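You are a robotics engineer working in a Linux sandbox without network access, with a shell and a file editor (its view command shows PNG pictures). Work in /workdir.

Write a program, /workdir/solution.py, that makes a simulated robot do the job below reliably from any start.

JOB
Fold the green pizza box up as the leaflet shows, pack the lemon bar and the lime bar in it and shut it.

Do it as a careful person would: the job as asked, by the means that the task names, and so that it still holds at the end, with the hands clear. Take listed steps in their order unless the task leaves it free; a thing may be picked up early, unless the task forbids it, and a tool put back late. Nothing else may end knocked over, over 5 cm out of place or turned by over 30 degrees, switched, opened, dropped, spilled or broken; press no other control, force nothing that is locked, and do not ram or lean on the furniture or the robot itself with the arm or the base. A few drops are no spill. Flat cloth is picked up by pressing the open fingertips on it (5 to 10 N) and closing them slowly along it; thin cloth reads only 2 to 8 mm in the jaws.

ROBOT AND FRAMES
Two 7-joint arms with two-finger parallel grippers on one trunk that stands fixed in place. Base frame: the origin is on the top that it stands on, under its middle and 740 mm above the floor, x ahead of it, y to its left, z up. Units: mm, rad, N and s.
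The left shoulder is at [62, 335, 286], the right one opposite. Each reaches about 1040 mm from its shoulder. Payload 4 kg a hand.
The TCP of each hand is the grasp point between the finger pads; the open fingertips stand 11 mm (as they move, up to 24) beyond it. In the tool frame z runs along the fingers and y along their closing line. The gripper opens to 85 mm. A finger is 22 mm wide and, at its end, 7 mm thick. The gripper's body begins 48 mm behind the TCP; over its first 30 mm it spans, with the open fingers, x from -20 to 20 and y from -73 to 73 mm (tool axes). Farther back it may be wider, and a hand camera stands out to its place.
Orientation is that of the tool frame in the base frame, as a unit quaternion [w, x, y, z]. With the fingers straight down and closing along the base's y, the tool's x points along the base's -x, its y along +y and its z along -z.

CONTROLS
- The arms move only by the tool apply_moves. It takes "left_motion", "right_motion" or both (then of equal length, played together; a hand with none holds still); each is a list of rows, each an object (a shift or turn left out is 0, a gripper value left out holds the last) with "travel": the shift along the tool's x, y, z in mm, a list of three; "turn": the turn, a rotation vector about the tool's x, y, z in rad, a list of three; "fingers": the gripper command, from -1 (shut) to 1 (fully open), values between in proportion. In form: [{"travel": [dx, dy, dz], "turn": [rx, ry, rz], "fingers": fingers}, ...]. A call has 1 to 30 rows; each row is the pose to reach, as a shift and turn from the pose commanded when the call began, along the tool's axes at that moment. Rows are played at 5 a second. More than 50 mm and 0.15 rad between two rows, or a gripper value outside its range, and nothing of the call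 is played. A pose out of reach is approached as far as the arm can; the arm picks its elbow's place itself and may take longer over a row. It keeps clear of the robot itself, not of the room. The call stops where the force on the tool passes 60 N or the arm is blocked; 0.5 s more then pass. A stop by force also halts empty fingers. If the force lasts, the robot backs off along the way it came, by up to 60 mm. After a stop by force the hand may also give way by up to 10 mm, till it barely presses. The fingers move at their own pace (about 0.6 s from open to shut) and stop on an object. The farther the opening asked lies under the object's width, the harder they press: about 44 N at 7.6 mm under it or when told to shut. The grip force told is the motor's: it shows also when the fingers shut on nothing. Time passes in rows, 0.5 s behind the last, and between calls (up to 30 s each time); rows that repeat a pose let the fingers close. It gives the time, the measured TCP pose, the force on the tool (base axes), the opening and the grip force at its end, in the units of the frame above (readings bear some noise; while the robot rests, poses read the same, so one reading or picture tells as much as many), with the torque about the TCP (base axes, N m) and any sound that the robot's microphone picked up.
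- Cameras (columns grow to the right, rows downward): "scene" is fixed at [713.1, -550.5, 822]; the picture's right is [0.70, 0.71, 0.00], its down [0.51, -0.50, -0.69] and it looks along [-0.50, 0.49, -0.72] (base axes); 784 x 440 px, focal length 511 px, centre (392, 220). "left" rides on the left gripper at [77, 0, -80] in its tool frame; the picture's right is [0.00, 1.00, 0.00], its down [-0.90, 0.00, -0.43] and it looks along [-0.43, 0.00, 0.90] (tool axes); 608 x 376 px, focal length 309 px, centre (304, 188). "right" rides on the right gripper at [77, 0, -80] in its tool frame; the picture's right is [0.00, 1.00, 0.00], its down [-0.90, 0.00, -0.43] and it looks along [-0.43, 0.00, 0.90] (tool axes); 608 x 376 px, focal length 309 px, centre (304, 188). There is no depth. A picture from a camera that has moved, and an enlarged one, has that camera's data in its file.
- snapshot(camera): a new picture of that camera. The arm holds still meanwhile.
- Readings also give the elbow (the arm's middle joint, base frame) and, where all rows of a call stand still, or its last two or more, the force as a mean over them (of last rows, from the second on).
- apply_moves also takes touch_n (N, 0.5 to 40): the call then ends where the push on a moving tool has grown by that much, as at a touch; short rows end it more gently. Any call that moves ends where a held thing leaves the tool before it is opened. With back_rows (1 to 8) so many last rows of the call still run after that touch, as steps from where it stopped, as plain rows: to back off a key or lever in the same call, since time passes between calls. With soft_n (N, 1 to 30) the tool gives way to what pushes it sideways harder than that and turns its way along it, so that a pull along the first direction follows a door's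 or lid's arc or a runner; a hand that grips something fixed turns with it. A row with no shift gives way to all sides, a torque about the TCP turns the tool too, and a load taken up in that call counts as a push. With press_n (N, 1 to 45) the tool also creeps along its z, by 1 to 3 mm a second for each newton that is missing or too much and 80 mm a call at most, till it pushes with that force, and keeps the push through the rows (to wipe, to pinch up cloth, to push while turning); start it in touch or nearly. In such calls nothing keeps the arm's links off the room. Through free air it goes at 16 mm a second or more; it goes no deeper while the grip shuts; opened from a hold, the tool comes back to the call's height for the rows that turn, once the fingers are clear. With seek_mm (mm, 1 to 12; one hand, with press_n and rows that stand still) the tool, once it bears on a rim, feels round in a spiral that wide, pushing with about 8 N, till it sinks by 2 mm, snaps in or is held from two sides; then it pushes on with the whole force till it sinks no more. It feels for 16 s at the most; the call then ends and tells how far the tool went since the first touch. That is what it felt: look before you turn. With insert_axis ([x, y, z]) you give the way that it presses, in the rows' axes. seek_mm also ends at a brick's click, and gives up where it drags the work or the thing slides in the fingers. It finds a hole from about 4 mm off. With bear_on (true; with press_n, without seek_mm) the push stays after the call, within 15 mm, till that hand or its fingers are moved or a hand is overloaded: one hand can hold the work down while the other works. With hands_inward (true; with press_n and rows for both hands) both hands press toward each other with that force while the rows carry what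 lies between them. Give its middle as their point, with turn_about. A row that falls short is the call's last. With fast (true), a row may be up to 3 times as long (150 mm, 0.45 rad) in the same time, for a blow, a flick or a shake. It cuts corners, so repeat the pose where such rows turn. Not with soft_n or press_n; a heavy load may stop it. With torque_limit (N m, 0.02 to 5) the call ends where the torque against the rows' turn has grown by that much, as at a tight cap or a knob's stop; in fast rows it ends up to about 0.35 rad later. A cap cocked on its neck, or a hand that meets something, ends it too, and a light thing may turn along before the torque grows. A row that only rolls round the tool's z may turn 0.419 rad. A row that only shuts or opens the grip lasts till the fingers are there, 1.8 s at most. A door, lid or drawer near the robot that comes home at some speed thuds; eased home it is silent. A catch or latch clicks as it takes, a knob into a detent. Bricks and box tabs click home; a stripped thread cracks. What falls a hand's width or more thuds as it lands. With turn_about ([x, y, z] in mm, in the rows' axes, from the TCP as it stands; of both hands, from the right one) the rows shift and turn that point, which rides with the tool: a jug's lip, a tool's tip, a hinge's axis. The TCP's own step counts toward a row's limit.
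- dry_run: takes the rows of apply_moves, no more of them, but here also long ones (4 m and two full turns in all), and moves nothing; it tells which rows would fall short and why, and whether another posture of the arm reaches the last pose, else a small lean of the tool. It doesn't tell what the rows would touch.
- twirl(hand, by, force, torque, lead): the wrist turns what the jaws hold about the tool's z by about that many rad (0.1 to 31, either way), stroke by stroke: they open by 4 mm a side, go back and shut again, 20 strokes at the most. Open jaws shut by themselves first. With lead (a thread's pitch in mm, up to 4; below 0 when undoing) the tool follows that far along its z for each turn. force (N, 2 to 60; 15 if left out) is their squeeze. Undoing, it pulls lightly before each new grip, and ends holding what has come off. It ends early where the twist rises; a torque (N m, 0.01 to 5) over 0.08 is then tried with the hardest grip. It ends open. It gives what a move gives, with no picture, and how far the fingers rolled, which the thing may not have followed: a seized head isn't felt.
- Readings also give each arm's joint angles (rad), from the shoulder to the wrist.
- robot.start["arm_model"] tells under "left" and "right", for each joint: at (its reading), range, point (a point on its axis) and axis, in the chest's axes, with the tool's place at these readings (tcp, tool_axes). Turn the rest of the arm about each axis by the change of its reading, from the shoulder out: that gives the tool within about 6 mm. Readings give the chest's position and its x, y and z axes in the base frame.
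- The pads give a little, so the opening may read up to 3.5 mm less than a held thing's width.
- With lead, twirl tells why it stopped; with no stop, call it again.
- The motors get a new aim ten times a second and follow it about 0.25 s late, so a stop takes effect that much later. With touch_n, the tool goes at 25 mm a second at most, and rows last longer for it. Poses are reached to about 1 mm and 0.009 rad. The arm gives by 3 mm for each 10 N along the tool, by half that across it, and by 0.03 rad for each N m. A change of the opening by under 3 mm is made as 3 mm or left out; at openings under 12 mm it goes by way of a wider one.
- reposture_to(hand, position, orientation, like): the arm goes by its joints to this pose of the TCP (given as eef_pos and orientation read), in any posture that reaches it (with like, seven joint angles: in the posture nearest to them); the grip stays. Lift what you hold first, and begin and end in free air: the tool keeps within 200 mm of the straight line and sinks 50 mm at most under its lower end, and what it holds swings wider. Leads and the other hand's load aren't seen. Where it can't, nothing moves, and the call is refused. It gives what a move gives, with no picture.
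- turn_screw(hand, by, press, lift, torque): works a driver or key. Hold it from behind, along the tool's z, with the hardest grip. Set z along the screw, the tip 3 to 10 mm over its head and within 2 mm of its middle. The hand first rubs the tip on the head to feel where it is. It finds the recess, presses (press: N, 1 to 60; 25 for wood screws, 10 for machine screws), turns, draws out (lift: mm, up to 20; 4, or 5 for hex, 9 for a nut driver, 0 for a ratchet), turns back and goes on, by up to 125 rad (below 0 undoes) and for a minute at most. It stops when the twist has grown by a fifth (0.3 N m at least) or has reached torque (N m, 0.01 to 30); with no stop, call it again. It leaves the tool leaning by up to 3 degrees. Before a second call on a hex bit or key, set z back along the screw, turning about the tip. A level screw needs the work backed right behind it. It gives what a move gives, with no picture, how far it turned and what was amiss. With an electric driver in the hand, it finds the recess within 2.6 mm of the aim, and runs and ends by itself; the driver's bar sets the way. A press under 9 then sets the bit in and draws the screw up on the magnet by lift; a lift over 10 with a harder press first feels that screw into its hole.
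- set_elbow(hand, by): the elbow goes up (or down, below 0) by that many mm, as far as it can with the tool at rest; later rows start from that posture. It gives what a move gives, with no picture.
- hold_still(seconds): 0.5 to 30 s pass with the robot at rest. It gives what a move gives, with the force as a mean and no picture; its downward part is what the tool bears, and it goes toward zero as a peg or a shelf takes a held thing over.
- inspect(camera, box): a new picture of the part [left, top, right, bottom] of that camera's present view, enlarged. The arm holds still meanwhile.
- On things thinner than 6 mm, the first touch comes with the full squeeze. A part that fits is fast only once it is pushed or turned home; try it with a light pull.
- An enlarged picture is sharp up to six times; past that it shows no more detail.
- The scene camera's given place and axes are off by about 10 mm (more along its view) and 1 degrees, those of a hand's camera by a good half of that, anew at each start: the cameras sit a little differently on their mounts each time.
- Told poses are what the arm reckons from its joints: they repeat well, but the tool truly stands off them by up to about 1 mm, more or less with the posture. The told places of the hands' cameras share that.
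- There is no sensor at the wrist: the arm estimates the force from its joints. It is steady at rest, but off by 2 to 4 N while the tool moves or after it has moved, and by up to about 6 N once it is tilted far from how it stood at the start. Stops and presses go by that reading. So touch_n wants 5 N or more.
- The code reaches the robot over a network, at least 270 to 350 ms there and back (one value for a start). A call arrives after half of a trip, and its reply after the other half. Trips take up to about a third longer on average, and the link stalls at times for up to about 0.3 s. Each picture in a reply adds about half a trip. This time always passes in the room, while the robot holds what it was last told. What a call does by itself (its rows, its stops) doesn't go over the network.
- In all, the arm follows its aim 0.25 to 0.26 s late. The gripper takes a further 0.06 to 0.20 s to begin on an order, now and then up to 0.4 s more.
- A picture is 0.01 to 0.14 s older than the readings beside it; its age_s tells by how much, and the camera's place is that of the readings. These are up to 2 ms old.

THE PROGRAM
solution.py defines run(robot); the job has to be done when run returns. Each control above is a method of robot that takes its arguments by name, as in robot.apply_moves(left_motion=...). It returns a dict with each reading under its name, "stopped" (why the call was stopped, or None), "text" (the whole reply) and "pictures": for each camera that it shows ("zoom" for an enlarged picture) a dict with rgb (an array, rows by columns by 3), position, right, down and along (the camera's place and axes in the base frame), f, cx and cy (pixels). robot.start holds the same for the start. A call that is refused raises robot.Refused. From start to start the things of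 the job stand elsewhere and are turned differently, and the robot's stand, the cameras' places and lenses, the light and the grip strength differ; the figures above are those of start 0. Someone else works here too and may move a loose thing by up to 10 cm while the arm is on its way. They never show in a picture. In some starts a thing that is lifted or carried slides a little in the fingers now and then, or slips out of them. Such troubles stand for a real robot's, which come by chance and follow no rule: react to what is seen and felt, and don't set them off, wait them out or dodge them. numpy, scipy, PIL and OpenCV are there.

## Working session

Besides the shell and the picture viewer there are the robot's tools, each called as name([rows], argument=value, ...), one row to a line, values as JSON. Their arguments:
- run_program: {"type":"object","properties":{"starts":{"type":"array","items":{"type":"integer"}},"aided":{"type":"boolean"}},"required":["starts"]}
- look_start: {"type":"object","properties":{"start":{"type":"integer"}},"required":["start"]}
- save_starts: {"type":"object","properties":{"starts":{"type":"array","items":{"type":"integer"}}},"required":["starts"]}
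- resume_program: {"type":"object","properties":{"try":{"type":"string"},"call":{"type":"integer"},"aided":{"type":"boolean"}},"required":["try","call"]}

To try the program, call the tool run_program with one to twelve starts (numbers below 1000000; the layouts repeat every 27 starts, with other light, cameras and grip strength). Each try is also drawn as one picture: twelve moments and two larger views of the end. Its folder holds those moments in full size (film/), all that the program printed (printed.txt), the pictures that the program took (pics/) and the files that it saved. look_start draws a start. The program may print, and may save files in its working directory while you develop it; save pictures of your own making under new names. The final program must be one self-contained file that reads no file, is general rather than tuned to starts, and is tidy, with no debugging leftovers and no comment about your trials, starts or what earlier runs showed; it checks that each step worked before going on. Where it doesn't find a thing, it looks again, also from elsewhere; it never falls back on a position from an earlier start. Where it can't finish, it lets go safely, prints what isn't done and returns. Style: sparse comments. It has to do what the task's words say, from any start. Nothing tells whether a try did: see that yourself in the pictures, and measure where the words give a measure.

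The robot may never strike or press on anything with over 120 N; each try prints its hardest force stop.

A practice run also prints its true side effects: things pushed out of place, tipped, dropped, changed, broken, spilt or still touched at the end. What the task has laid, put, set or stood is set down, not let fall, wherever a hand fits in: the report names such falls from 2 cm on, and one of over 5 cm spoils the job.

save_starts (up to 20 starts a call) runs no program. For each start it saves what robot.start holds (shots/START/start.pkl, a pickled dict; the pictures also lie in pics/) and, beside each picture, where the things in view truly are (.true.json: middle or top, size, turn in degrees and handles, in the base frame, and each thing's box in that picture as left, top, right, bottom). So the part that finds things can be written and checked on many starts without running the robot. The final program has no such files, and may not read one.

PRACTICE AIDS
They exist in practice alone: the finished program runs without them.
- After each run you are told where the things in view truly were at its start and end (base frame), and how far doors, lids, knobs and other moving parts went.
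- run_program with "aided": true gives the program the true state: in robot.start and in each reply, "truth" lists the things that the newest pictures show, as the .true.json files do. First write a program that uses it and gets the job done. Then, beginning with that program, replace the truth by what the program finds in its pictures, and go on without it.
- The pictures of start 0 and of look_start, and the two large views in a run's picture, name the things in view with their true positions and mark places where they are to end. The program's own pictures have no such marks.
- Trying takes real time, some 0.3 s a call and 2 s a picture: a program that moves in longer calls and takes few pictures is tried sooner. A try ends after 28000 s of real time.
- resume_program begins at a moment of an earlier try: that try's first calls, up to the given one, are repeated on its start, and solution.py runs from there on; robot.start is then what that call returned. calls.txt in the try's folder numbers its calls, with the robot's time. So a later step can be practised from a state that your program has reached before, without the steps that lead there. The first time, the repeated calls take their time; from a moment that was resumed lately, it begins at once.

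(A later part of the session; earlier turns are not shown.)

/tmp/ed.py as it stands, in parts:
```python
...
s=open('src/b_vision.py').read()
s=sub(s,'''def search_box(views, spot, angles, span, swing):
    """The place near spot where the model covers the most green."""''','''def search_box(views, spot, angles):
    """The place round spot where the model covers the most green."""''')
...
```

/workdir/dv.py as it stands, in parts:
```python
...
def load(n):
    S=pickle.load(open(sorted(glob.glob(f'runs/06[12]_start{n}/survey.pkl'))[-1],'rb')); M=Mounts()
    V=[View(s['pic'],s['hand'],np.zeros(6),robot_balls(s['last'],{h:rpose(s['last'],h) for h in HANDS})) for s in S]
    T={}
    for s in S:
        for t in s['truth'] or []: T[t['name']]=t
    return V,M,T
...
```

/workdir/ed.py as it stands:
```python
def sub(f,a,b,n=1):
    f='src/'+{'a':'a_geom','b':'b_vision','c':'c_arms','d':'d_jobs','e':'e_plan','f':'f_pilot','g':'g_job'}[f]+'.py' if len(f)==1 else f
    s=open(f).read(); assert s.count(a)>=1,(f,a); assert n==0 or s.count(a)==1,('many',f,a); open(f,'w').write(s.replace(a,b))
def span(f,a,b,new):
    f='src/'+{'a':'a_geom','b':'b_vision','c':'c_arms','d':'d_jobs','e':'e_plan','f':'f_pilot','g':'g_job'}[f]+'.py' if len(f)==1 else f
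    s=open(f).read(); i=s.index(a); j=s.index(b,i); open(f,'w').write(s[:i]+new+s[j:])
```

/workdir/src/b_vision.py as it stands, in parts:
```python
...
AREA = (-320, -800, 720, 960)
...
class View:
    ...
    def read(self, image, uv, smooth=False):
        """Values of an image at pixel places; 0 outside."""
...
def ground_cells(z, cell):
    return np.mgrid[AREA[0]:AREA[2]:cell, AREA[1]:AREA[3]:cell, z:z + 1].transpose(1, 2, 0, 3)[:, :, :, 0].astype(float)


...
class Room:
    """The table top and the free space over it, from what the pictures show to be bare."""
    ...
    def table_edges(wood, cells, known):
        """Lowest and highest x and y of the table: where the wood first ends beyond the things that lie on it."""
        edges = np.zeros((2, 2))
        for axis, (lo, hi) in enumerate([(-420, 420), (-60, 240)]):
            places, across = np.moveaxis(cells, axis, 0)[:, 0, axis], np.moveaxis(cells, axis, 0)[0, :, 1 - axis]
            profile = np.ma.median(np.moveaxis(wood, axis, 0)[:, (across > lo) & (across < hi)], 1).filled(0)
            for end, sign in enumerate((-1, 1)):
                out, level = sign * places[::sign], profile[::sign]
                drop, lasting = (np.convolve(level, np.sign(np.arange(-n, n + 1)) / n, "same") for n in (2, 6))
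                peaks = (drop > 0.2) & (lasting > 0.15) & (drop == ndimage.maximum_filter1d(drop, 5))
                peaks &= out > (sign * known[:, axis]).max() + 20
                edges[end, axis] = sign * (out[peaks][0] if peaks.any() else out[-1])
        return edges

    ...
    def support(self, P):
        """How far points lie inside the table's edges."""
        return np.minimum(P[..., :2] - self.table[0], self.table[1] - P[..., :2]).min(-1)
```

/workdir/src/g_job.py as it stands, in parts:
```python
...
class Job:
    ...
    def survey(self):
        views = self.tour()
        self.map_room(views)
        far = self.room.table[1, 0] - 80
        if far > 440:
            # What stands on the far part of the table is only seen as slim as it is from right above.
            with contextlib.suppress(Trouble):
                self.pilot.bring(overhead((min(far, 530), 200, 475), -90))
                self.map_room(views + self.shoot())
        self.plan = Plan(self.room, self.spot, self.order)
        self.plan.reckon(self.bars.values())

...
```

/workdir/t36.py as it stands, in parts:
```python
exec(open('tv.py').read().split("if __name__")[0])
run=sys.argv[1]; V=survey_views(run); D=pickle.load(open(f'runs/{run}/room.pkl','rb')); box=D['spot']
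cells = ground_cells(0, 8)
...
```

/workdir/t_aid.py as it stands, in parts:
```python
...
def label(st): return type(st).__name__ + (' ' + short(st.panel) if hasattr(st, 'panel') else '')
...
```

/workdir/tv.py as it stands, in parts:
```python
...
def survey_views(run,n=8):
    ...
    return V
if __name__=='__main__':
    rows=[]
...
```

View /workdir/v/m.png

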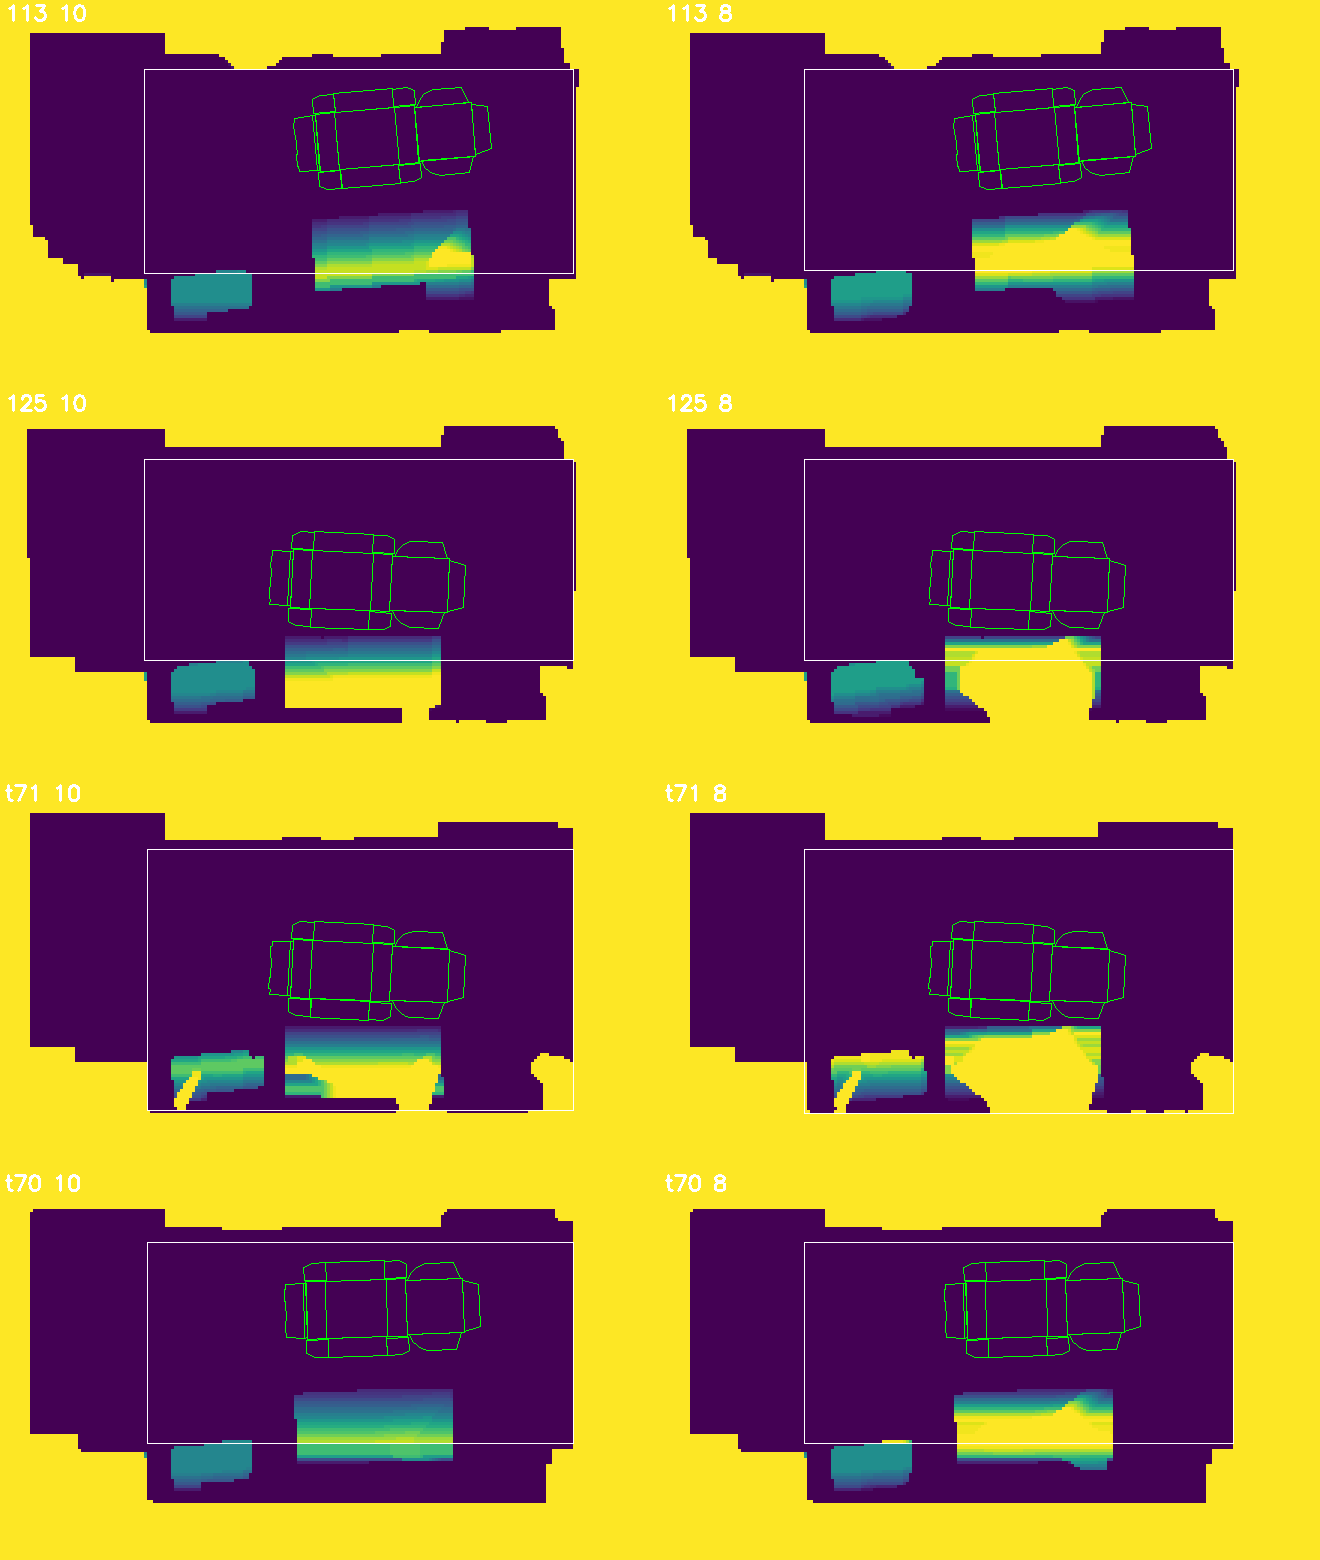

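```bash
cd /workdir && cat > t38.py <<'EOF'
exec(open('tv.py').read().split("if __name__")[0])
ims=[]; te=Room.table_edges
def spy(wood,cells,known):
    global W; W=wood; return te(wood,cells,known)
Room.table_edges=staticmethod(spy)
for run in sys.argv[1:]:
    V=survey_views(run); D=pickle.load(open(f'runs/{run}/room.pkl','rb'))
    r=Room(V[:4]+V[6:] if len(V)>8 else V,D['spot'],list(D['bars'].values()))
    im=cv2.applyColorMap((W.filled(-1).clip(0,1.6)*255/1.6).astype('u1'),cv2.COLORMAP_JET); im[W.mask]=0; k=3; im=cv2.resize(im,None,fx=k,fy=k,interpolation=cv2.INTER_NEAREST)
    px=lambda P: np.round((P[:,[1,0]]-[AREA[1],AREA[0]])/8*k).astype(np.int32)
    (x0,y0),(x1,y1)=r.table; cv2.polylines(im,[px(np.array([[x0,y0],[x1,y0],[x1,y1],[x0,y1]]))],True,(255,255,255))
    cv2.putText(im,run[-3:],(5,20),0,.7,(255,255,255),2); ims.append(im); print(run,r.table.tolist())
cv2.imwrite('v/m.png',np.vstack([np.hstack(ims[i:i+2]) for i in range(0,len(ims),2)]))
EOF
python3 t38.py 092_start113 092_start125 092_start115 092_start138 092_start100 092_start132
```

```text
092_start113 [[-136.0, -416.0], [400.0, 728.0]]
092_start125 [[-136.0, -416.0], [400.0, 728.0]]
092_start115 [[-240.0, -360.0], [240.0, 408.0]]
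092_start138 [[-216.0, -736.0], [336.0, 416.0]]
092_start100 [[-80.0, -456.0], [608.0, 728.0]]
092_start132 [[-160.0, -728.0], [336.0, 408.0]]
```

View /workdir/v/m.png

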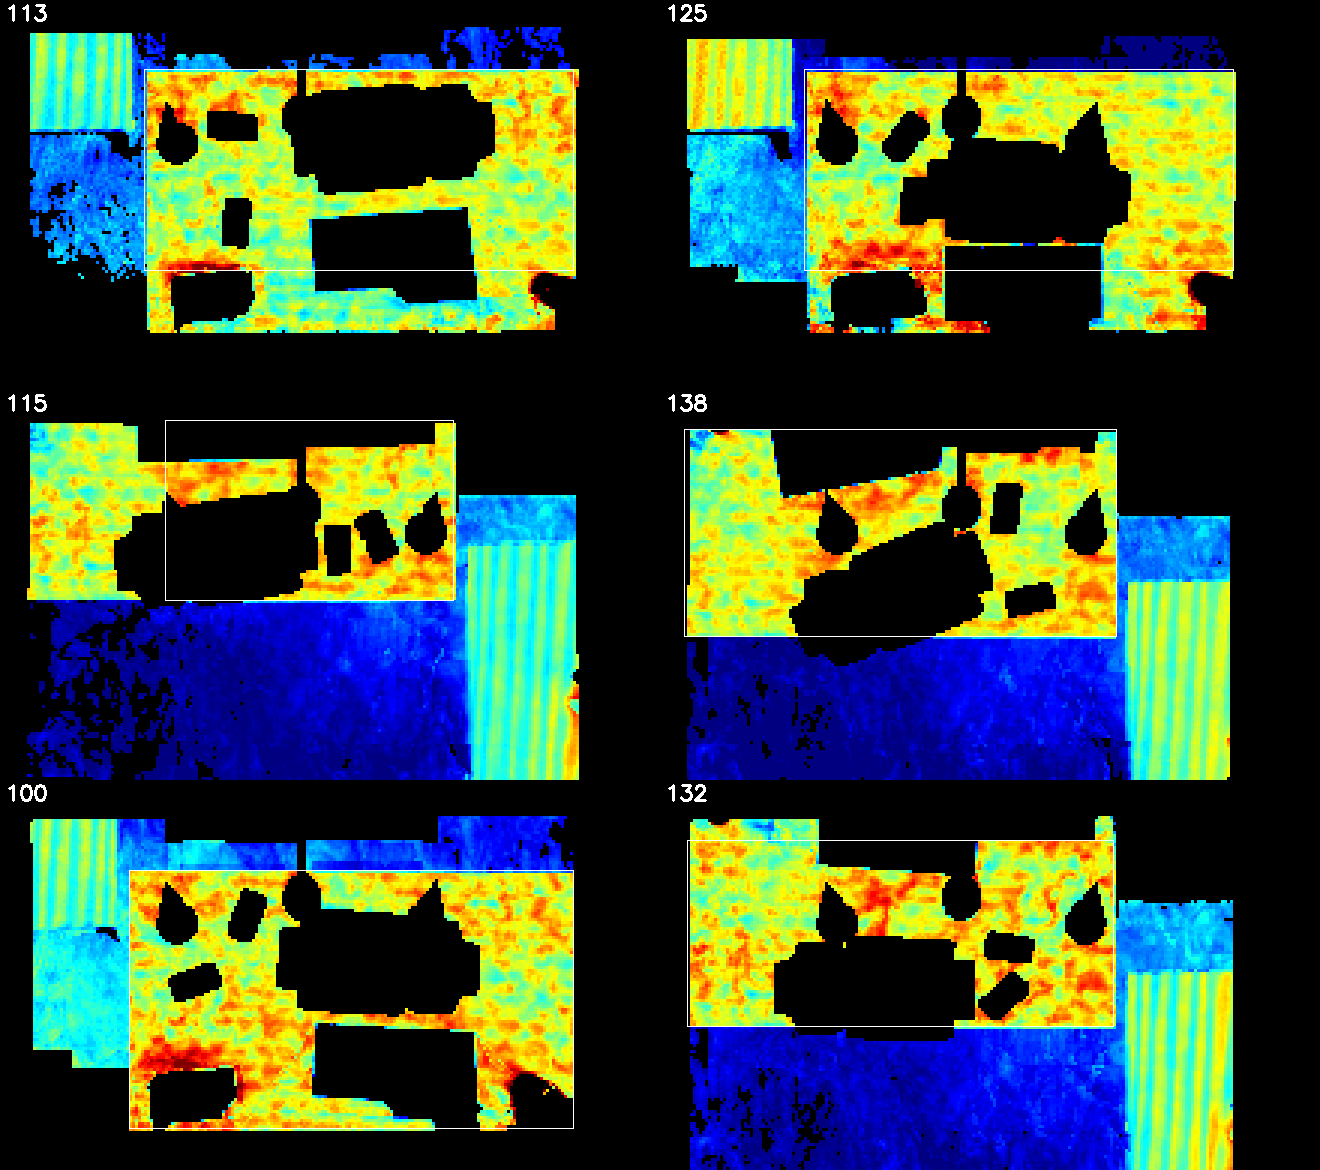

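```bash
cd /workdir && cat > /tmp/e2.py <<'EOF'
import sys; sys.path.insert(0,'/workdir')
from ed import *
sub('b','''(across > lo) & (across < hi)], 1).filled(0)
''','''(across > lo) & (across < hi)], 1)
            profile = np.interp(places, places[~np.ma.getmaskarray(profile)], profile.compressed().clip(max=0.95), 0, 0)
''')
span('g','''        far = self.room.table[1, 0] - 80''','''            # What stands''','''        far = self.room.table[1, 0] - 80
        if far > 400:
''')
EOF
python3 /tmp/e2.py; cat > t39.py <<'EOF'
exec(open('tv.py').read().split("if __name__")[0])
seen={}; R={}
for f in sorted(glob.glob('runs/*/shots.pkl'))[::-1]:
    run=f.split('/')[1]; n=int(run.split('start')[1])
    if n in seen: continue
    try:
        S=pickle.load(open(f,'rb')); V=survey_views(run); s=[s for s in S if s['by'] not in ('survey','tour')][0]
        if len(V)<8: continue
    except Exception as e: continue
    r=Room(V[:4]+V[6:] if len(V)>8 else V,s['spot'],list(s['bars'].values()))
    H=r.height; cells=ground_cells(0,8); on=(r.support(cells)>10)
    seen[n]=f'L{n%27:2d} {n:3d} {r.table.ravel().astype(int).tolist()} blobs {ndimage.label((H>0)&on)[1]} area {((H>0)&on).sum()}'
    R[n]=(s['spot'],s['bars'],r.height,r.table)
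print('\n'.join(sorted(seen.values()))); pickle.dump(R,open('rooms8.pkl','wb'))
EOF
python3 t39.py
```

```text
L 0   0 [-176, -736, 384, 456] blobs 3 area 896
L 0 108 [-216, -720, 384, 456] blobs 2 area 1501
L 2   2 [-80, -456, 616, 728] blobs 3 area 1728
L 2  83 [-80, -456, 608, 728] blobs 3 area 2159
L 2 110 [-80, -456, 608, 704] blobs 3 area 2160
L 3  57 [-216, -720, 336, 416] blobs 1 area 1168
L 3 138 [-216, -736, 336, 416] blobs 1 area 1127
L 5  59 [-128, -416, 560, 720] blobs 3 area 2032
L 5 113 [-136, -416, 560, 728] blobs 3 area 2007
L 5 140 [-136, -408, 560, 728] blobs 3 area 2105
L 7   7 [-232, -744, 240, 416] blobs 1 area 791
L 7  61 [-200, -728, 240, 408] blobs 1 area 461
L 7 115 [-232, -736, 240, 416] blobs 1 area 786
L 8   8 [-216, -736, 336, 416] blobs 1 area 1103
L 9   9 [-160, -728, 336, 408] blobs 1 area 400
L12  12 [-224, -728, 336, 408] blobs 1 area 950
L12  66 [-192, -720, 336, 408] blobs 1 area 604
L13  13 [-232, -728, 336, 408] blobs 2 area 1257
L15  69 [-80, -456, 616, 728] blobs 4 area 2093
L15 123 [-88, -456, 608, 728] blobs 4 area 2085
L16  70 [-136, -408, 560, 720] blobs 3 area 1903
L17  17 [-136, -416, 560, 720] blobs 3 area 1987
L17  71 [-136, -416, 560, 720] blobs 3 area 2003
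L17 125 [-136, -416, 560, 728] blobs 3 area 2047
L19  73 [-88, -464, 608, 712] blobs 4 area 1803
L19 100 [-80, -456, 608, 728] blobs 3 area 2200
L21  21 [-232, -392, 336, 712] blobs 1 area 1197
L22  22 [-184, -720, 336, 408] blobs 2 area 788
L22  76 [-240, -728, 336, 416] blobs 2 area 1573
L23  23 [-88, -456, 616, 728] blobs 4 area 1805
L23  50 [-80, -464, 608, 728] blobs 3 area 2099
L24  78 [-240, -728, 336, 416] blobs 2 area 1143
L24 132 [-232, -720, 336, 408] blobs 2 area 1020
L25  25 [-224, -728, 344, 408] blobs 2 area 1115
L26  26 [-240, -736, 336, 456] blobs 2 area 1046
```

```bash
cd /workdir && n=$(grep -n "DO LowerLid" runs/092_start100/log.txt | head -1 | cut -d: -f1); tail -n +$n runs/092_start100/log.txt | grep -v "#dry\|MEND\|set_e\|BERTH" | head -56 | cut -c1-215
```

```text
DO LowerLid try0 box(338 -122 47) right:(-123 199 154) h0 l(-4 0) left:(123 199 154) h0 l(4 0)
  #575 954s apply |l*14 p(277 103 209) w0/29 F(-2 2 -1) |r F(-2 0 -2) 
  #577 960s apply |l F(-2 1 -1) |r*24 p(110 -77 211) w0/28 F(0 0 0) 
  ~ (338 -123 47) sh0.76 d1.5 
  SEE  err([ 0.1 -0.5 -0.1]) 
  #581 963s apply |l*2 p(275 104 152) w0/30 F(-2 2 0) |r*2 p(107 -75 152) w0/27 F(0 -1 -1) 
  #582 965s apply |l*6 p(245 73 152) w0/31 F(1 7 -1) |r*6 p(136 -44 152) w0/27 F(-3 -3 1)  T: back=37 w+=109 w-=95 box(338 -123 46) lemon(306 -89 45)(0, 13.0) lime(352 -135 46)(0, 13.0)
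  #583 972s apply |l*30 p(424 -97 123) w0/30 F(-1 2 -1) |r*30 p(316 -213 123) w0/28 F(1 0 -1)  T: w+=63 w-=55 box(343 -116 50) lemon(308 -85 49)(0, 13.0) lime(357 -127 50)(0, 13.0)
  #584 974s apply |l*5 p(431 -103 81) w0/30 F(-1 2 0) |r*5 p(323 -219 82) w0/27 F(2 -2 -1) 
  #585 980s hold_ |l F(-1 2 0) |r F(2 -2 -1) 
  #586 982s apply |l*4 p(451 -83 82) w0/30 F(-2 0 -1) |r*4 p(303 -240 82) w0/28 F(3 0 -1) 
  #587 983s apply |l*2 p(451 -83 143) w0/30 F(-2 1 -1) |r*2 p(304 -241 143) w0/27 F(-1 0 -4) 
STANDBACK False set()
  #589 987s apply |l*14 p(363 118 330) w0/30 F(-2 1 -1) |r F(0 0 -3) 
  #591 990s apply |l F(-2 1 -1) |r*8 p(362 -117 330) w0/28 F(0 0 -2)  T: lid=16
  ~ (344 -115 50) sh0.66 d1.8 back=35±1 lid=17±2
SEE LowerLid back=35 lid=17 err([ 0.7  0.6 -0.3]) 
DO LowerLid try1 box(344 -115 50) right:(-123 199 154) h0 l(-4 0) left:(123 194 154) h0 l(4 -10)
  #595 996s apply |l F(-2 1 -1) |r*13 p(113 -81 209) w0/28 F(1 0 -2) 
  #597 999s apply |l*7 p(274 104 209) w0/29 F(0 2 0) |r F(1 0 -2) 
  ~ (344 -117 50) sh0.80 d1.6 
  SEE  err([ 0.9 -0.6 -0.3]) 
  #601 1001s apply |l*2 p(290 91 164) w0/30 F(-2 0 0) |r*2 p(127 -94 165) w0/27 F(-1 0 -1) 
  #602 1003s apply |l*6 p(261 58 164) w0/30 F(0 5 -1) |r*6 p(155 -61 164) w0/28 F(-4 -5 0)  T: back=34 w+=108 w-=96 box(344 -116 49) lemon(309 -84 48)(0, 13.0) lime(357 -127 49)(0, 13.0)
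  #603 1010s apply |l*30 p(438 -95 102) w0/30 F(1 4 2) |r*30 p(333 -211 98) w0/28 F(-2 -5 -2)  T: s+=90 w+=88 e-+=89 lid=68 flap=92 w-=88 box(341 -111 52) lemon(304 -81 52)(0, 13.0) lime(356 -122 52)(0, 13.0)
  #604 1011s apply |l*2 p(438 -97 84) w0/30 F(-1 0 2) |r*2 p(335 -212 82) w0/28 F(0 0 -3)  T: lid=74 flap=90 box(334 -105 53) lemon(297 -76 52)(0, 13.0) lime(349 -117 53)(0, 13.0)
  #605 1017s hold_ |l F(-1 0 2) |r F(0 0 -4)  T: lemon(297 -76 53)(0, 13.0)
  #606 1019s apply |l*4 p(457 -74 83) w0/30 F(-3 -1 -3) |r*4 p(316 -234 82) w0/28 F(0 0 -1) 
  #607 1020s apply |l*2 p(457 -74 146) w0/29 F(0 0 -1) |r*2 p(316 -234 144) w0/28 F(0 0 0) 
STANDBACK False set()
  #609 1024s apply |l*15 p(362 118 329) w0/29 F(0 0 -2) |r F(0 0 0) 
  #611 1027s apply |l F(-1 1 -2) |r*7 p(455 -160 330) w0/28 F(-1 -1 -1) 
  ~ (335 -104 53) sh0.63 d1.8 back=85±0 lid=75±1
SEE LowerLid back=85 lid=75 err([1.1 1.1 0.3]) back:+51 w+:-25 flap:+12 w-:-32
DO PressLid try0 box(335 -104 53) left:(0 -23 143) h0 l(0 0)
  #615 1033s apply |l*12 p(332 -101 197) w0/30 F(-1 0 -2) |r*12 p(541 -233 330) w0/27 F(0 0 -2)  T: back=85
  ~ (334 -105 53) sh0.52 d1.6 
  SEE  err([ 0.5 -0.3  0.3]) w+:-25 flap:+12 w-:-32
  #620 1042s apply |l*20 p(364 -126 114) w0/29 F(-2 3 2) |r F(0 0 -2) stopped in row 16 (left hand): the force on the tool changed by as much as was asked; the commanded pose now lies on the row's line, as far along
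  #621 1048s hold_ |l F(-2 3 2) |r F(0 0 -2) 
  #622 1049s apply |l*2 p(363 -126 126) w0/30 F(-2 2 -4) |r F(0 0 -2) 
STANDBACK False set()
  #624 1052s apply |l*8 p(348 16 330) w0/30 F(-2 1 -2) |r F(0 0 -2) 
  #626 1054s apply |l F(-1 1 -2) |r*3 p(511 -136 330) w0/27 F(0 -1 -2) 
  ~ (335 -104 53) sh0.67 d1.8 lid=74±1
SEE PressLid lid=74 err([0.9 0.7 0.4]) flap:+9
DO PressLid try1 box(335 -104 53) right:(0 -23 143) h0 l(0 0)
  #630 1059s apply |l*8 p(362 117 330) w0/30 F(-1 2 -1) |r*8 p(331 -103 197) w0/27 F(-1 0 0) 
  ~ (335 -106 53) sh0.80 d1.6 
  SEE  err([ 1.4 -0.6  0.3]) flap:+9
  #634 1066s apply |l F(-1 1 -1) |r*20 p(364 -126 114) w0/27 F(-3 0 0) stopped in row 16 (right hand): the force on the tool changed by as much as was asked; the commanded pose now lies on the row's line, as far alo
  #635 1072s hold_ |l F(-1 1 -1) |r F(-2 1 0) 
  #636 1074s apply |l F(-1 1 -1) |r*2 p(363 -126 125) w0/28 F(-1 -2 -2) 
STANDBACK False set()
  #638 1080s apply |l*25 p(100 -33 330) w0/30 F(-1 2 -2) |r F(-1 -1 -2) 
  #640 1082s apply |l F(-1 2 -1) |r*4 p(309 -60 240) w0/28 F(1 -1 -3) 
```

```bash
cd /workdir && grep -v "^  #\|MEND\|BERTH\|^  ~\|^  SEE" runs/092_start125/log.txt | cut -c1-170 | head -60
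```

```text
ROOM box(188 110 -3) lemon(45 -148 -39) lime(211 -126 -6) table(-128 -416 416 728)
DO Fold s- try0 box(188 110 -3) right:(-144 0 24) h180 l(0 0) left:(16 -62 29) h0 l(18 0)
TROUBLE the arms are in each other's way @fly<bring<approach<do<h
DO Fold s- try0 box(188 109 -3) right:(-144 50 24) h180 l(0 0) left:(16 62 29) h0 l(18 0)
TROUBLE the arms are in each other's way @fly<bring<approach<do<h
DO Fold s- try0 box(187 108 -3) right:(-144 0 24) h-0 l(0 0) left:(14 -67 29) h-45 l(13 -13)
SEE Fold s- s-=88 e--=-16 e-+=-17 err([-0.9 -0.5 -0.2]) 
DRAG right (-76 0 43) h90 l(0 0) (193 108 -5)->(165 132 12) n7
DO Fold s+ try0 box(166 132 12) left:(144 46 25) h0 l(0 -10) right:(-44 -7 28) h180 l(0 -18)
SEE Fold s+ s+=92 e+-=-38 e++=-36 err([ 0.3 -0.5 -0. ]) 
DO Ear e+- try0 box(164 133 12) left:(121 -84 40) h-0 l(0 -12) right:(-47 0 29) h180 l(-12 0)
SEE Ear e+- e+-=89 err([-0.1 -0.2 -0. ]) 
DO Ear e-+ try0 box(164 135 12) right:(-121 82 40) h135 l(-8 -8) left:(47 0 29) h0 l(12 0)
TROUBLE a pose was out of reach @play<must<go<perform<do
SEE Ear e-+ e-+=-13 err([-0.2  0.4  0.1]) 
DRAG right (-76 0 43) h90 l(0 0) (166 136 11)->(195 132 12) n5
DO Ear e++ try0 box(195 132 12) left:(121 82 40) h-135 l(8 -8) right:(-5 -125 29) h0 l(-12 0)
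SEE Ear e++ e++=89 err([ 0.  -0.7  0. ]) 
DO Ear e-- try0 box(195 131 12) right:(-121 -84 40) h-0 l(0 -12) left:(47 0 29) h0 l(12 0)
SEE Ear e-- e--=90 err([-0.3 -0.2 -0.1]) 
DO Ear e-+ try1 box(195 132 12) right:(-121 82 40) h-45 l(-8 -8) left:(47 0 29) h0 l(12 0)
SEE Ear e-+ e-+=89 err([-0.  -0.1 -0.1]) 
DO LiftFront try0 box(195 132 12) right:(-91 -174 24) h0 l(0 0) left:(4 -10 29) h0 l(10 0)
SEE LiftFront front=7 err([-0.1  0.   0.4]) 
DO LiftFront try1 box(196 131 12) right:(-91 -174 24) h180 l(0 0) left:(4 -10 29) h180 l(10 0)
SEE LiftFront front=24 err([-0.8 -1.1  0.2]) 
DRAG left (76 42 43) h-90 l(0 0) (196 130 13)->(225 -44 12) n17
CARRY lime left 0/0 (190 -195 -10)->(200 -320 330)
DRAG right (-76 0 43) h90 l(0 0) (197 130 13)->(240 -44 12) n17
CARRY lime left 0/0 (192 -196 -16)->(200 -320 330)
DRAG right (76 42 43) h90 l(0 0) (198 131 13)->(210 -66 12) n19
DO Roll try0 box(210 -65 12) right:(23 -208 40) h-90 l(8 0) left:(30 170 27) h0 l(0 0)
STANDBACK False {'lemon'}
SEE Roll front=89 err([ 0.  -1.2 -0.3]) 
DO Lock try0 box(212 -70 12) left:(-40 -76 74) h0 l(0 0)
SEE Lock  err([-0.1 -0.3 -0.2]) 
DO Fold w+ try0 box(212 -69 12) left:(131 223 24) h0 l(0 0) right:(-43 212 29) h45 l(-7 -7)
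SEE Fold w+ w+=60 err([ 0.2  0.7 -0.5]) 
DO Fold w- try0 box(211 -68 11) right:(-131 223 24) h180 l(0 0) left:(43 212 28) h45 l(7 -7)
SEE Fold w- w-=59 err([-0.6  0.7  0.4]) 
DRAG left (0 -78 43) h0 l(0 0) (211 -68 11)->(225 -66 0) n5
DO Fold flap try0 box(224 -67 0) left:(39 344 25) h90 l(10 0) right:(-3 172 28) h-45 l(-7 -7)
SEE Fold flap flap=101 err([ 1.1 -0.2  0.3]) 
DO RaiseBack try0 box(225 -65 0) left:(22 319 50) h90 l(16 12) right:(0 -78 43) h0 l(10 0)
STANDBACK False set()
SEE RaiseBack back=40 err([ 1.  -0.1 -0.2]) 
CARRY lemon left 0/0 (45 -148 -39)->(224 -22 181)
CARRY lime left 0/1 (202 -322 150)->(223 -85 1)
DO LowerLid try0 box(224 -66 1) left:(-126 199 153) h180 l(-12 0) right:(126 203 152) h0 l(12 10)
TROUBLE the arms are in each other's way @fly<bring<approach<do<h
DO LowerLid try0 box(223 -66 1) left:(-126 199 153) h0 l(-12 0) right:(123 203 154) h-0 l(4 10)
STANDBACK False set()
SEE LowerLid back=48 lid=56 err([ 2.8 -2.   0.4]) w+:+36 w-:+43
DO LowerLid try1 box(223 -57 -3) left:(-123 199 154) h180 l(-4 0) right:(123 199 154) h180 l(4 0)
TROUBLE the arms are in each other's way @fly<bring<approach<do<h
DO LowerLid try1 box(226 -57 -3) right:(-126 199 153) h180 l(-12 0) left:(126 203 152) h0 l(12 10)
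STANDBACK False set()
SEE LowerLid back=96 lid=25 err([ 2.  26.7 -0.1]) back:+36 lid:-36
DO LowerLid try2 box(221 -67 -3) left:(-126 199 153) h180 l(-12 0) right:(123 203 154) h180 l(4 10)
STANDBACK False set()
```

```bash
cd /workdir && sed -n '/^def trunk_gap/,$p' src/a_geom.py | sed -n '12,62p'; sed -n '/^def tip_reach/,/^def lens_at/p' src/a_geom.py; for f in runs/08[5-9]*/log.txt runs/09*/log.txt; do awk -v f=${f:5:13} '/^DO LowerLid/{w=$3" "; for(i=1;i<=NF;i++) if($i ~ /^h-?[0-9]/) w=w $i $(i+1) "," $(i+2) " "} /^SEE LowerLid/{r=$3" "$4; s=1} /^SEE PressLid/&&s{print f, w, r, "->", $3; s=0; r=""} /^DO LowerLid/&&s{print f, pw, r; s=0} {if($0 ~ /^SEE LowerLid/) pw=w}' $f; done | head -70
```

```text
# ---------------------------------------------------------------- the box
# Box frame: origin under the middle of the floor, y toward the lid. Outlines are those of the flat blank.

CARD = 3.0
SIDE_X, END_Y, WALL, LID_X, LID_LENGTH, FLAP = 76.5, 81.5, 51.0, 72.0, 152.5, 43.0
FLAP_Y = END_Y + WALL + LID_LENGTH
BAR = np.array([109.0, 49.0, 19.0])


def both_halves(half):
    return [(-x, y) for x, y in half[::-1]] + half


def panel_table():
    """name: (parent, outline); the hinge is the outline's closing edge."""
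    table = {
        "floor": (None, [(-76.5, -81.5), (76.5, -81.5), (76.5, 81.5), (-76.5, 81.5)]),
        "front": ("floor", both_halves([(77, -132.5), (77, -81.5)])),
        "rim": ("front", both_halves([(73, -139.8), (73, -132.5)])),
        "inner": ("rim", both_halves([(25, -188), (27, -191.2), (57, -191.2), (59, -188), (71, -188), (73, -139.8)])),
        "back": ("floor", both_halves([(76.5, 132.5), (76.5, 81.5)])),
        "lid": ("back", both_halves([(72, 285), (72, 132.5)])),
        "flap": ("lid", both_halves([(56, 328), (67.5, 285)])),
    }
    for sx in (-1, 1):
        table["side", sx] = ("floor", [(sx * x, y) for x, y in [(76.5, -78), (127.5, -78), (127.5, 78), (76.5, 78)]])
        wing = [(72, 139), (90, 147), (104, 161), (112, 175), (115, 187), (115, 263), (72, 279)]
        table["wing", sx] = ("lid", [(sx * x, y) for x, y in wing])
        for sy in (-1, 1):
            ear = [(79.5, 78), (79.5, 137), (115.5, 137), (125.5, 117), (125.5, 78)]
            table["ear", sx, sy] = (("side", sx), [(sx * x, sy * y) for x, y in ear])
    return {name: (parent, np.array([(x, y, CARD / 2) for x, y in outline])) for name, (parent, outline) in table.items()}


PANELS = panel_table()


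def folded(angles):
    """name: (R, t) that takes the flat panel to its place in the box frame."""
    moves = {"floor": (np.eye(3), np.zeros(3))}
    for name, (parent, outline) in PANELS.items():
        if parent:
            axis = (outline[-1] - outline[0]) / norm(outline[-1] - outline[0])
            axis *= np.sign(np.cross(axis, outline.mean(0) - outline[0])[2])
            R = turn(axis * angles.get(name, 0))
            Rp, tp = moves[parent]
            moves[name] = (Rp @ R, Rp @ (outline[0] - R @ outline[0]) + tp)
    return moves


def inside(outline, P):
def tip_reach(w):
    return np.sqrt(57.5 ** 2 - (w / 2 - 5.5) ** 2) - 33


def tip_at(x, y, z, R, edge=0.0, w=0.0):
    """Pose with the fingertip (or its edge along the tool's x) over x, y and its lowest corner at height z."""
    t = tip_reach(w)
    corners = np.array([[a, b, t] for a in (-11, 11) for b in (-w / 2 - 6.5, w / 2 + 6.5)]) @ R.T
    p = np.array([x, y, 0.0]) - R @ [edge, 0, t]
    p[2] = z - corners[:, 2].min()
    return Pose(p, R, w)


def lens_at(point, heading):
085_start66/l try0 h180l(-12,0) h-0l(12,-10)  back=90 lid=59 -> lid=89
085_start71/l try0 h180l(-12,0) h180l(4,0)  back=36 lid=15
085_start71/l try1 h180l(-12,10) h180l(4,0)  back=85 lid=76 -> lid=93
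089_start59/l try0 h0l(-12,0) h0l(12,0)  back=89 lid=61 -> lid=91
089_start69/l try0 h180l(-12,0) h0l(12,0)  back=89 lid=61 -> lid=81
089_start70/l try0 h180l(-12,0) h0l(12,0)  back=89 lid=68 -> lid=82
089_start76/l try0 h180l(-12,0) h0l(12,0)  back=91 lid=57 -> lid=91
089_start78/l try0 h180l(-12,0) h0l(12,0)  back=89 lid=62 -> lid=90
089_start83/l try0 h180l(-12,0) h180l(4,0)  back=35 lid=24
089_start83/l try1 h0l(-12,0) h180l(12,0)  back=82 lid=60 -> lid=81
091_start100/ try0 h0l(-4,0) h0l(12,0)  back=37 lid=16
091_start100/ try1 h0l(-4,0) h0l(12,0)  back=87 lid=74 -> lid=92
091_start110/ try0 h180l(-12,0) h180l(12,0)  back=89 lid=65 -> lid=81
091_start113/ try0 h180l(-12,0) h0l(12,0)  back=89 lid=63 -> lid=83
091_start123/ try0 h180l(-12,0) h0l(12,0)  back=90 lid=61 -> lid=81
092_start100/ try0 h0l(-4,0) h0l(4,0)  back=35 lid=17
092_start100/ try1 h0l(-4,0) h0l(4,-10)  back=85 lid=75 -> lid=74
092_start108/ try0 h0l(-12,0) h0l(12,0)  back=88 lid=67 -> lid=87
092_start113/ try0 h0l(-12,0) h180l(12,0)  back=88 lid=64 -> lid=92
092_start125/ try0 h0l(-12,0) h-0l(4,10)  back=48 lid=56
092_start125/ try1 h180l(-12,0) h0l(12,10)  back=96 lid=25
092_start125/ try2 h180l(-12,10) h180l(4,10)  back=75 lid=50
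092_start125/ try3 h0l(-12,0) h180l(12,-10)  back=82 lid=47
092_start132/ try0 h180l(-12,0) h0l(12,0)  back=91 lid=59 -> lid=88
092_start138/ try0 h180l(-12,0) h0l(12,0)  back=89 lid=61 -> lid=88
```

```bash
cd /workdir && ls runs/092_start100/pics | tail -8; ls runs/092_start100/film | tail -4; python3 - <<'EOF'
from PIL import Image
import glob
f=sorted(glob.glob('/workdir/runs/092_start100/pics/*.png'))
ims=[Image.open(g).convert('RGB') for g in (f[-1],f[-2],f[-5],f[-6],f[-9],f[-10])]
W=Image.new('RGB',(608*2,376*3))
for k,i in enumerate(ims): W.paste(i,(608*(k%2),376*(k//2)))
W.save('/workdir/v/m.png')
EOF
```

```text
736_left.json
736_left.png
737_right.json
737_right.png
745_left.json
745_left.png
746_right.json
746_right.png
08_767s.png
09_901s.png
10_1052s.png
11_1182s.png
```

View /workdir/v/m.png

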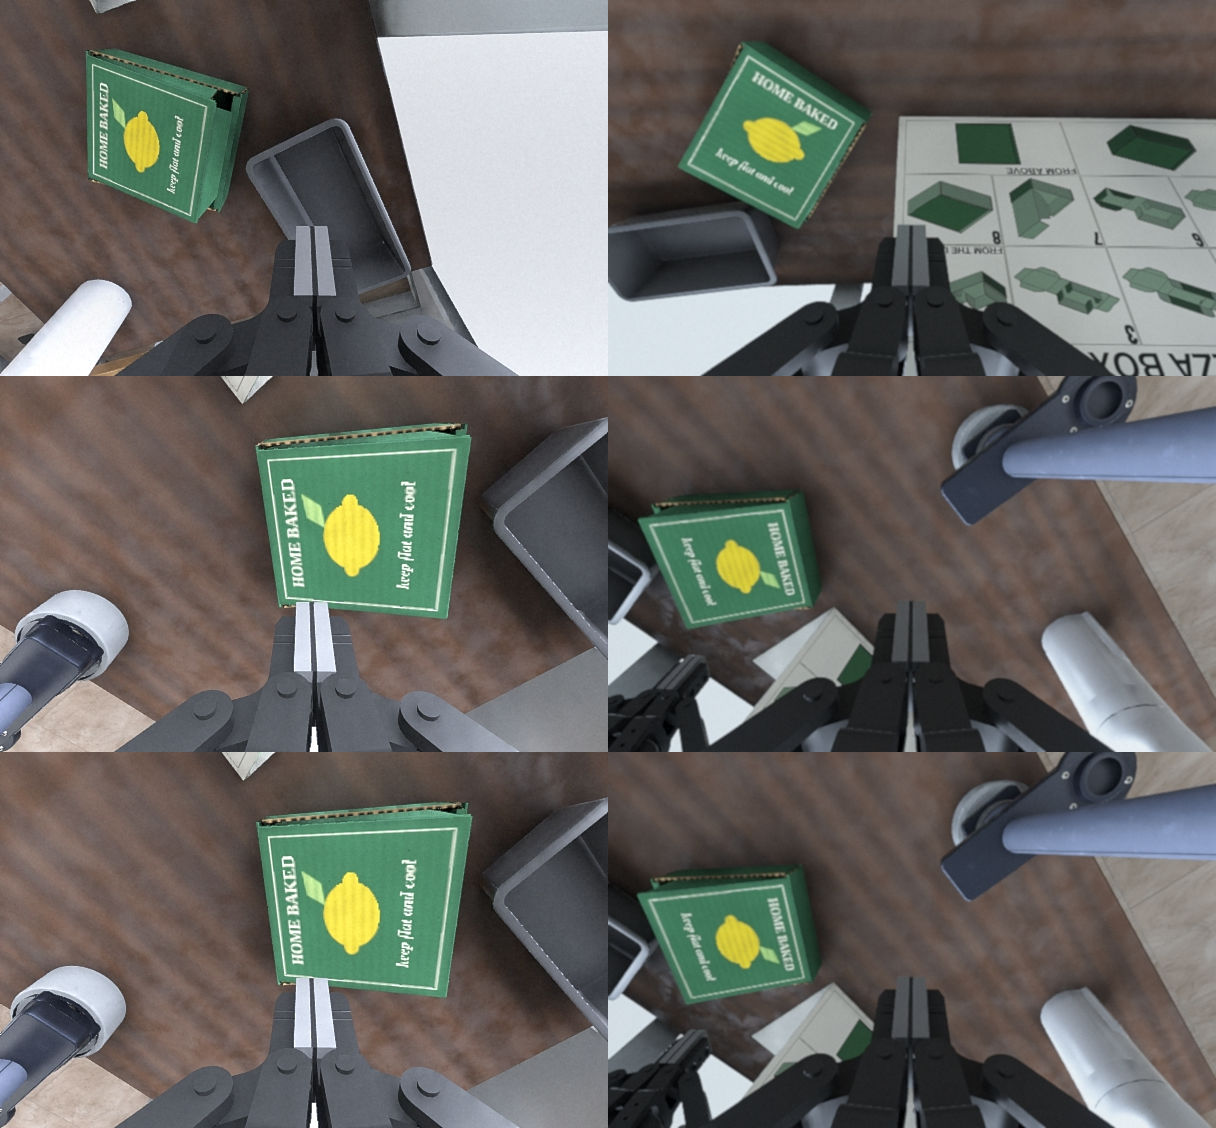

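```bash
cd /workdir && cat st.sh; cat sm.py | head -90; cat src/e_plan.py | sed -n '/^def way_cost/,$p'
```

```text
#!/bin/bash
# st.sh list1 list2 : stub on two cores
python3 stub.py $1 > o1.txt 2>&1 & python3 stub.py $2 > o2.txt 2>&1; wait; cat o1.txt o2.txt | grep -v '^The box\|^Not done' | cut -c1-${3:-520}
import sys,re
for f in ('o1.txt','o2.txt'):
  for l in open(f):
    l=l.strip()
    if l.startswith('Stopped'): print(l[:100])
    elif l[:1].isdigit(): print(l.split()[0], 'drags',l.count('drag'),'carry',l.count('carry'),' '.join(re.findall(r'!![^<|]{0,40}',l)[:2]), l.split('|')[-1])
def way_cost(room, hand, way, spots):
    p, R = placed_all(way, spots)
    _, _, roll, slack = arm_shape(hand, p, R)
    cost = way.cost + room.shunned[hand, id(way.at)] + strain(np.where(np.ptp(roll, axis=1) < 180, slack.min(1), -1), 35)
    if way.footing:
        cost += strain(room.support(place_all(np.array(way.footing, float), spots)).min(1) - 14, 20)
    at = np.flatnonzero(cost < np.inf)
    balls, radii, _, _ = body(hand, p[at], R[at], max(q.w for q in way.poses))
    cost[at] += strain((room.gap(balls) - radii).min((1, 2)) - 4, 25)
    return cost


def arms_gap(roles, spots):
    """Room between the two arms, down to the barrels of the hands."""
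    balls, radii = [], np.r_[[57] * 8, 45, 45]
    for (hand, way), k in zip(roles.items(), in_step(*roles.values())):
        p, R = placed_all(way, spots)
        barrel = np.stack([p - 215 * R[..., 2], p - 120 * R[..., 2]], -2)
        balls.append(np.concatenate([arm_balls(hand, *arm_shape(hand, p, R)[:2])[0], barrel], -2)[:, k].astype(np.float32))
    return ball_gap(balls[0], radii, balls[1], radii).min(1)


def in_step(a, b):
    k = np.arange(max(len(a.poses), len(b.poses)))
    return np.minimum(k, len(a.poses) - 1), np.minimum(k, len(b.poses) - 1)


def pairings(step):
    """(cost, index, index) of the ways in which the two hands keep clear of each other."""
    if not hasattr(step, "pairs"):
        balls = [[balls_of(way.poses) for way in part] for part in step.parts]
        step.pairs = []
        for (i, a), (j, b) in itertools.product(*map(enumerate, step.parts)):
            if abs(a.line - b.line) < 120:
                k, m = in_step(a, b)
                gap = ball_gap(balls[0][i][0][k], balls[0][i][1], balls[1][j][0][m], balls[1][j][1]).min()
                if gap > 2:
                    step.pairs.append((float(strain(gap, 16)) + ((a.line - b.line) / 80) ** 2, i, j))
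        step.pairs.sort(key=lambda pair: pair[0] + step.parts[0][pair[1]].cost + step.parts[1][pair[2]].cost)
    return step.pairs


def cast(room, step, spots):
    """The least cost of a step with the box at each spot, and the hands and ways that give it."""
    total, roles = strain(box_gap(room, step.shapes, spots), 15), [None] * len(spots)
    at = np.flatnonzero(total < np.inf)
    best, chosen, options = np.full(len(at), np.inf), np.zeros(len(at), int), []
    cost_of = functools.cache(lambda hand, part, i: way_cost(room, hand, step.parts[part][i], spots[at]))
    pairs = pairings(step) if len(step.parts) > 1 else [(0, i, None) for i in range(len(step.parts[0]))]
    for (cost, i, j), hand in itertools.product(pairs if len(at) else [], HANDS):
        own, option = cost_of(hand, 0, i) + cost, {hand: step.parts[0][i]}
        if j is not None and (own < best).any():
            option[OTHER[hand]] = step.parts[1][j]
            own += cost_of(OTHER[hand], 1, j)
            near = np.flatnonzero(own < best)
            if len(near):
                own[near] += 2.5 * strain(arms_gap(option, spots[at[near]]), 55)
        if len(option) == len(step.parts):
            chosen[own < best], best = len(options), np.minimum(own, best)
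            options.append(option)
    total[at] += best
    for s, k in zip(at[best < np.inf], chosen[best < np.inf]):
        roles[s] = options[k]
    return total, roles


def bar_gap(points, spot):
    local = unplace(points, spot)
    return norm(np.maximum(abs(local) - BAR * [0.5, 0.5, 1], 0))


def moved(a, b):
    return norm(a[..., :2] - b[..., :2]) + 2 * abs(wrap(a[..., 2] - b[..., 2], 180))


def drag_courses(room, angles, start, end):
    """(cost, spots) of the best few clear courses for the box, straight or by way of a third spot."""
    chance, n = np.random.default_rng(1), int(moved(start, end) / 24) + 2
    vias = np.r_[[(start + end) / 2], start + chance.random((80, 3)) * (end - start) + chance.normal(0, [20, 20, 8], (80, 3))]
    courses = np.r_[np.linspace(start, vias, n), np.linspace(vias, end, n)[1:]].swapaxes(0, 1)
    gaps = box_gap(room, [angles], courses.reshape(-1, 3)).reshape(len(vias), -1)
    costs = (moved(start, vias) + moved(vias, end)) / 140 + 2 * strain(gaps.clip(0), 15).mean(1)
    return sorted([(cost, spots) for cost, spots, gap in zip(costs, courses, gaps) if gap.min() > min(0, gap[0] - 1)], key=first)[:4]


def shift_cost(a, b):
    d = a[..., None, :] - b
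    return 3 + norm(d[..., :2]) / 120 + abs(wrap(d[..., 2])) / 30


class Plan:
    """The cost of every step at every station of a grid, and of all that is left from there on."""

    def __init__(self, room, spot, order):
        grid = np.mgrid[60:361:15, -330:331:22, -60:61:12].reshape(3, -1).T + np.array([0, 0, round(spot[2] / 180) * 180.0])
        grid = grid[box_gap(room, [SHUT_BOX], grid) > 0]
        casts = {step: cast(room, step, grid) for stage in order for step in stage}
        useful = np.min([cost for cost, _ in casts.values()], 0) < np.inf
        self.room, self.order, self.stations, self.ruled_out = room, order, grid[useful], []
        self.own = {step: cost[useful] for step, (cost, _) in casts.items()}
        self.roles = {step: list(itertools.compress(roles, useful)) for step, (_, roles) in casts.items()}

    def reckon(self, bars):
        """Bars that lie in a step's way add to its cost, for they have to be put aside."""
        self.known, self.cost = {}, {}
        for step, own in self.own.items():
            at = np.flatnonzero(own < np.inf)
            self.cost[step] = own.copy()
            self.cost[step][at] += self.hindrance(step, self.stations[at], bars)

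    def hindrance(self, step, spots, bars):
        points = place_all(box_points(step.shapes[0], 40, filled=False), spots)
        failures = sum(6.0 * (norm(spots - spot) < 45) for failed, spot in self.ruled_out if failed is step)
        return failures + sum(0.6 * (bar_gap(points, bar).min(1) < 25) for bar in bars)

    def pending(self, left):
        return next(([step for step in stage if step in left] for stage in self.order if left.intersection(stage)), [])

    def ahead(self, left):
        """Cost of the steps that are left, for each station where the next of them may be done."""
        if not left:
            return np.zeros(len(self.stations))
        if left not in self.known:
            self.known[left] = np.min([self.cost[step] + self.onward(left - {step}, self.stations) for step in self.pending(left)], 0)
        return self.known[left]

    def onward(self, left, spots):
        """The same with the box at any spot, from where it may be shifted first."""
        if not left:
            return np.zeros(len(spots))
        ahead = self.ahead(left)
        good = np.argsort(ahead)[:250]
        nearest = cKDTree(self.stations / [15, 22, 12]).query(spots / [15, 22, 12], distance_upper_bound=0.9)[1]
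        return np.minimum(np.r_[ahead, np.inf][nearest], (shift_cost(spots, self.stations[good]) + ahead[good]).min(1, initial=np.inf))

    def choices(self, left, spot, bars, movable):
        """(cost, step, station or None for here, roles) for what to do next, the best first."""
        found = []
        for step in self.pending(left):
            cost, roles = cast(self.room, step, spot[None])
            cost = cost + self.hindrance(step, spot[None], bars) + np.minimum(self.onward(left - {step}, spot[None]), 1e3)
            found.append((cost[0], step, None, roles[0]))
            if movable:
                cost = self.cost[step] + shift_cost(spot, self.stations) + np.minimum(self.onward(left - {step}, self.stations), 1e3)
                found += [(cost[k], step, self.stations[k], self.roles[step][k]) for k in np.argsort(cost)[:60]]
        return sorted((choice for choice in found if choice[0] < np.inf), key=first)
```

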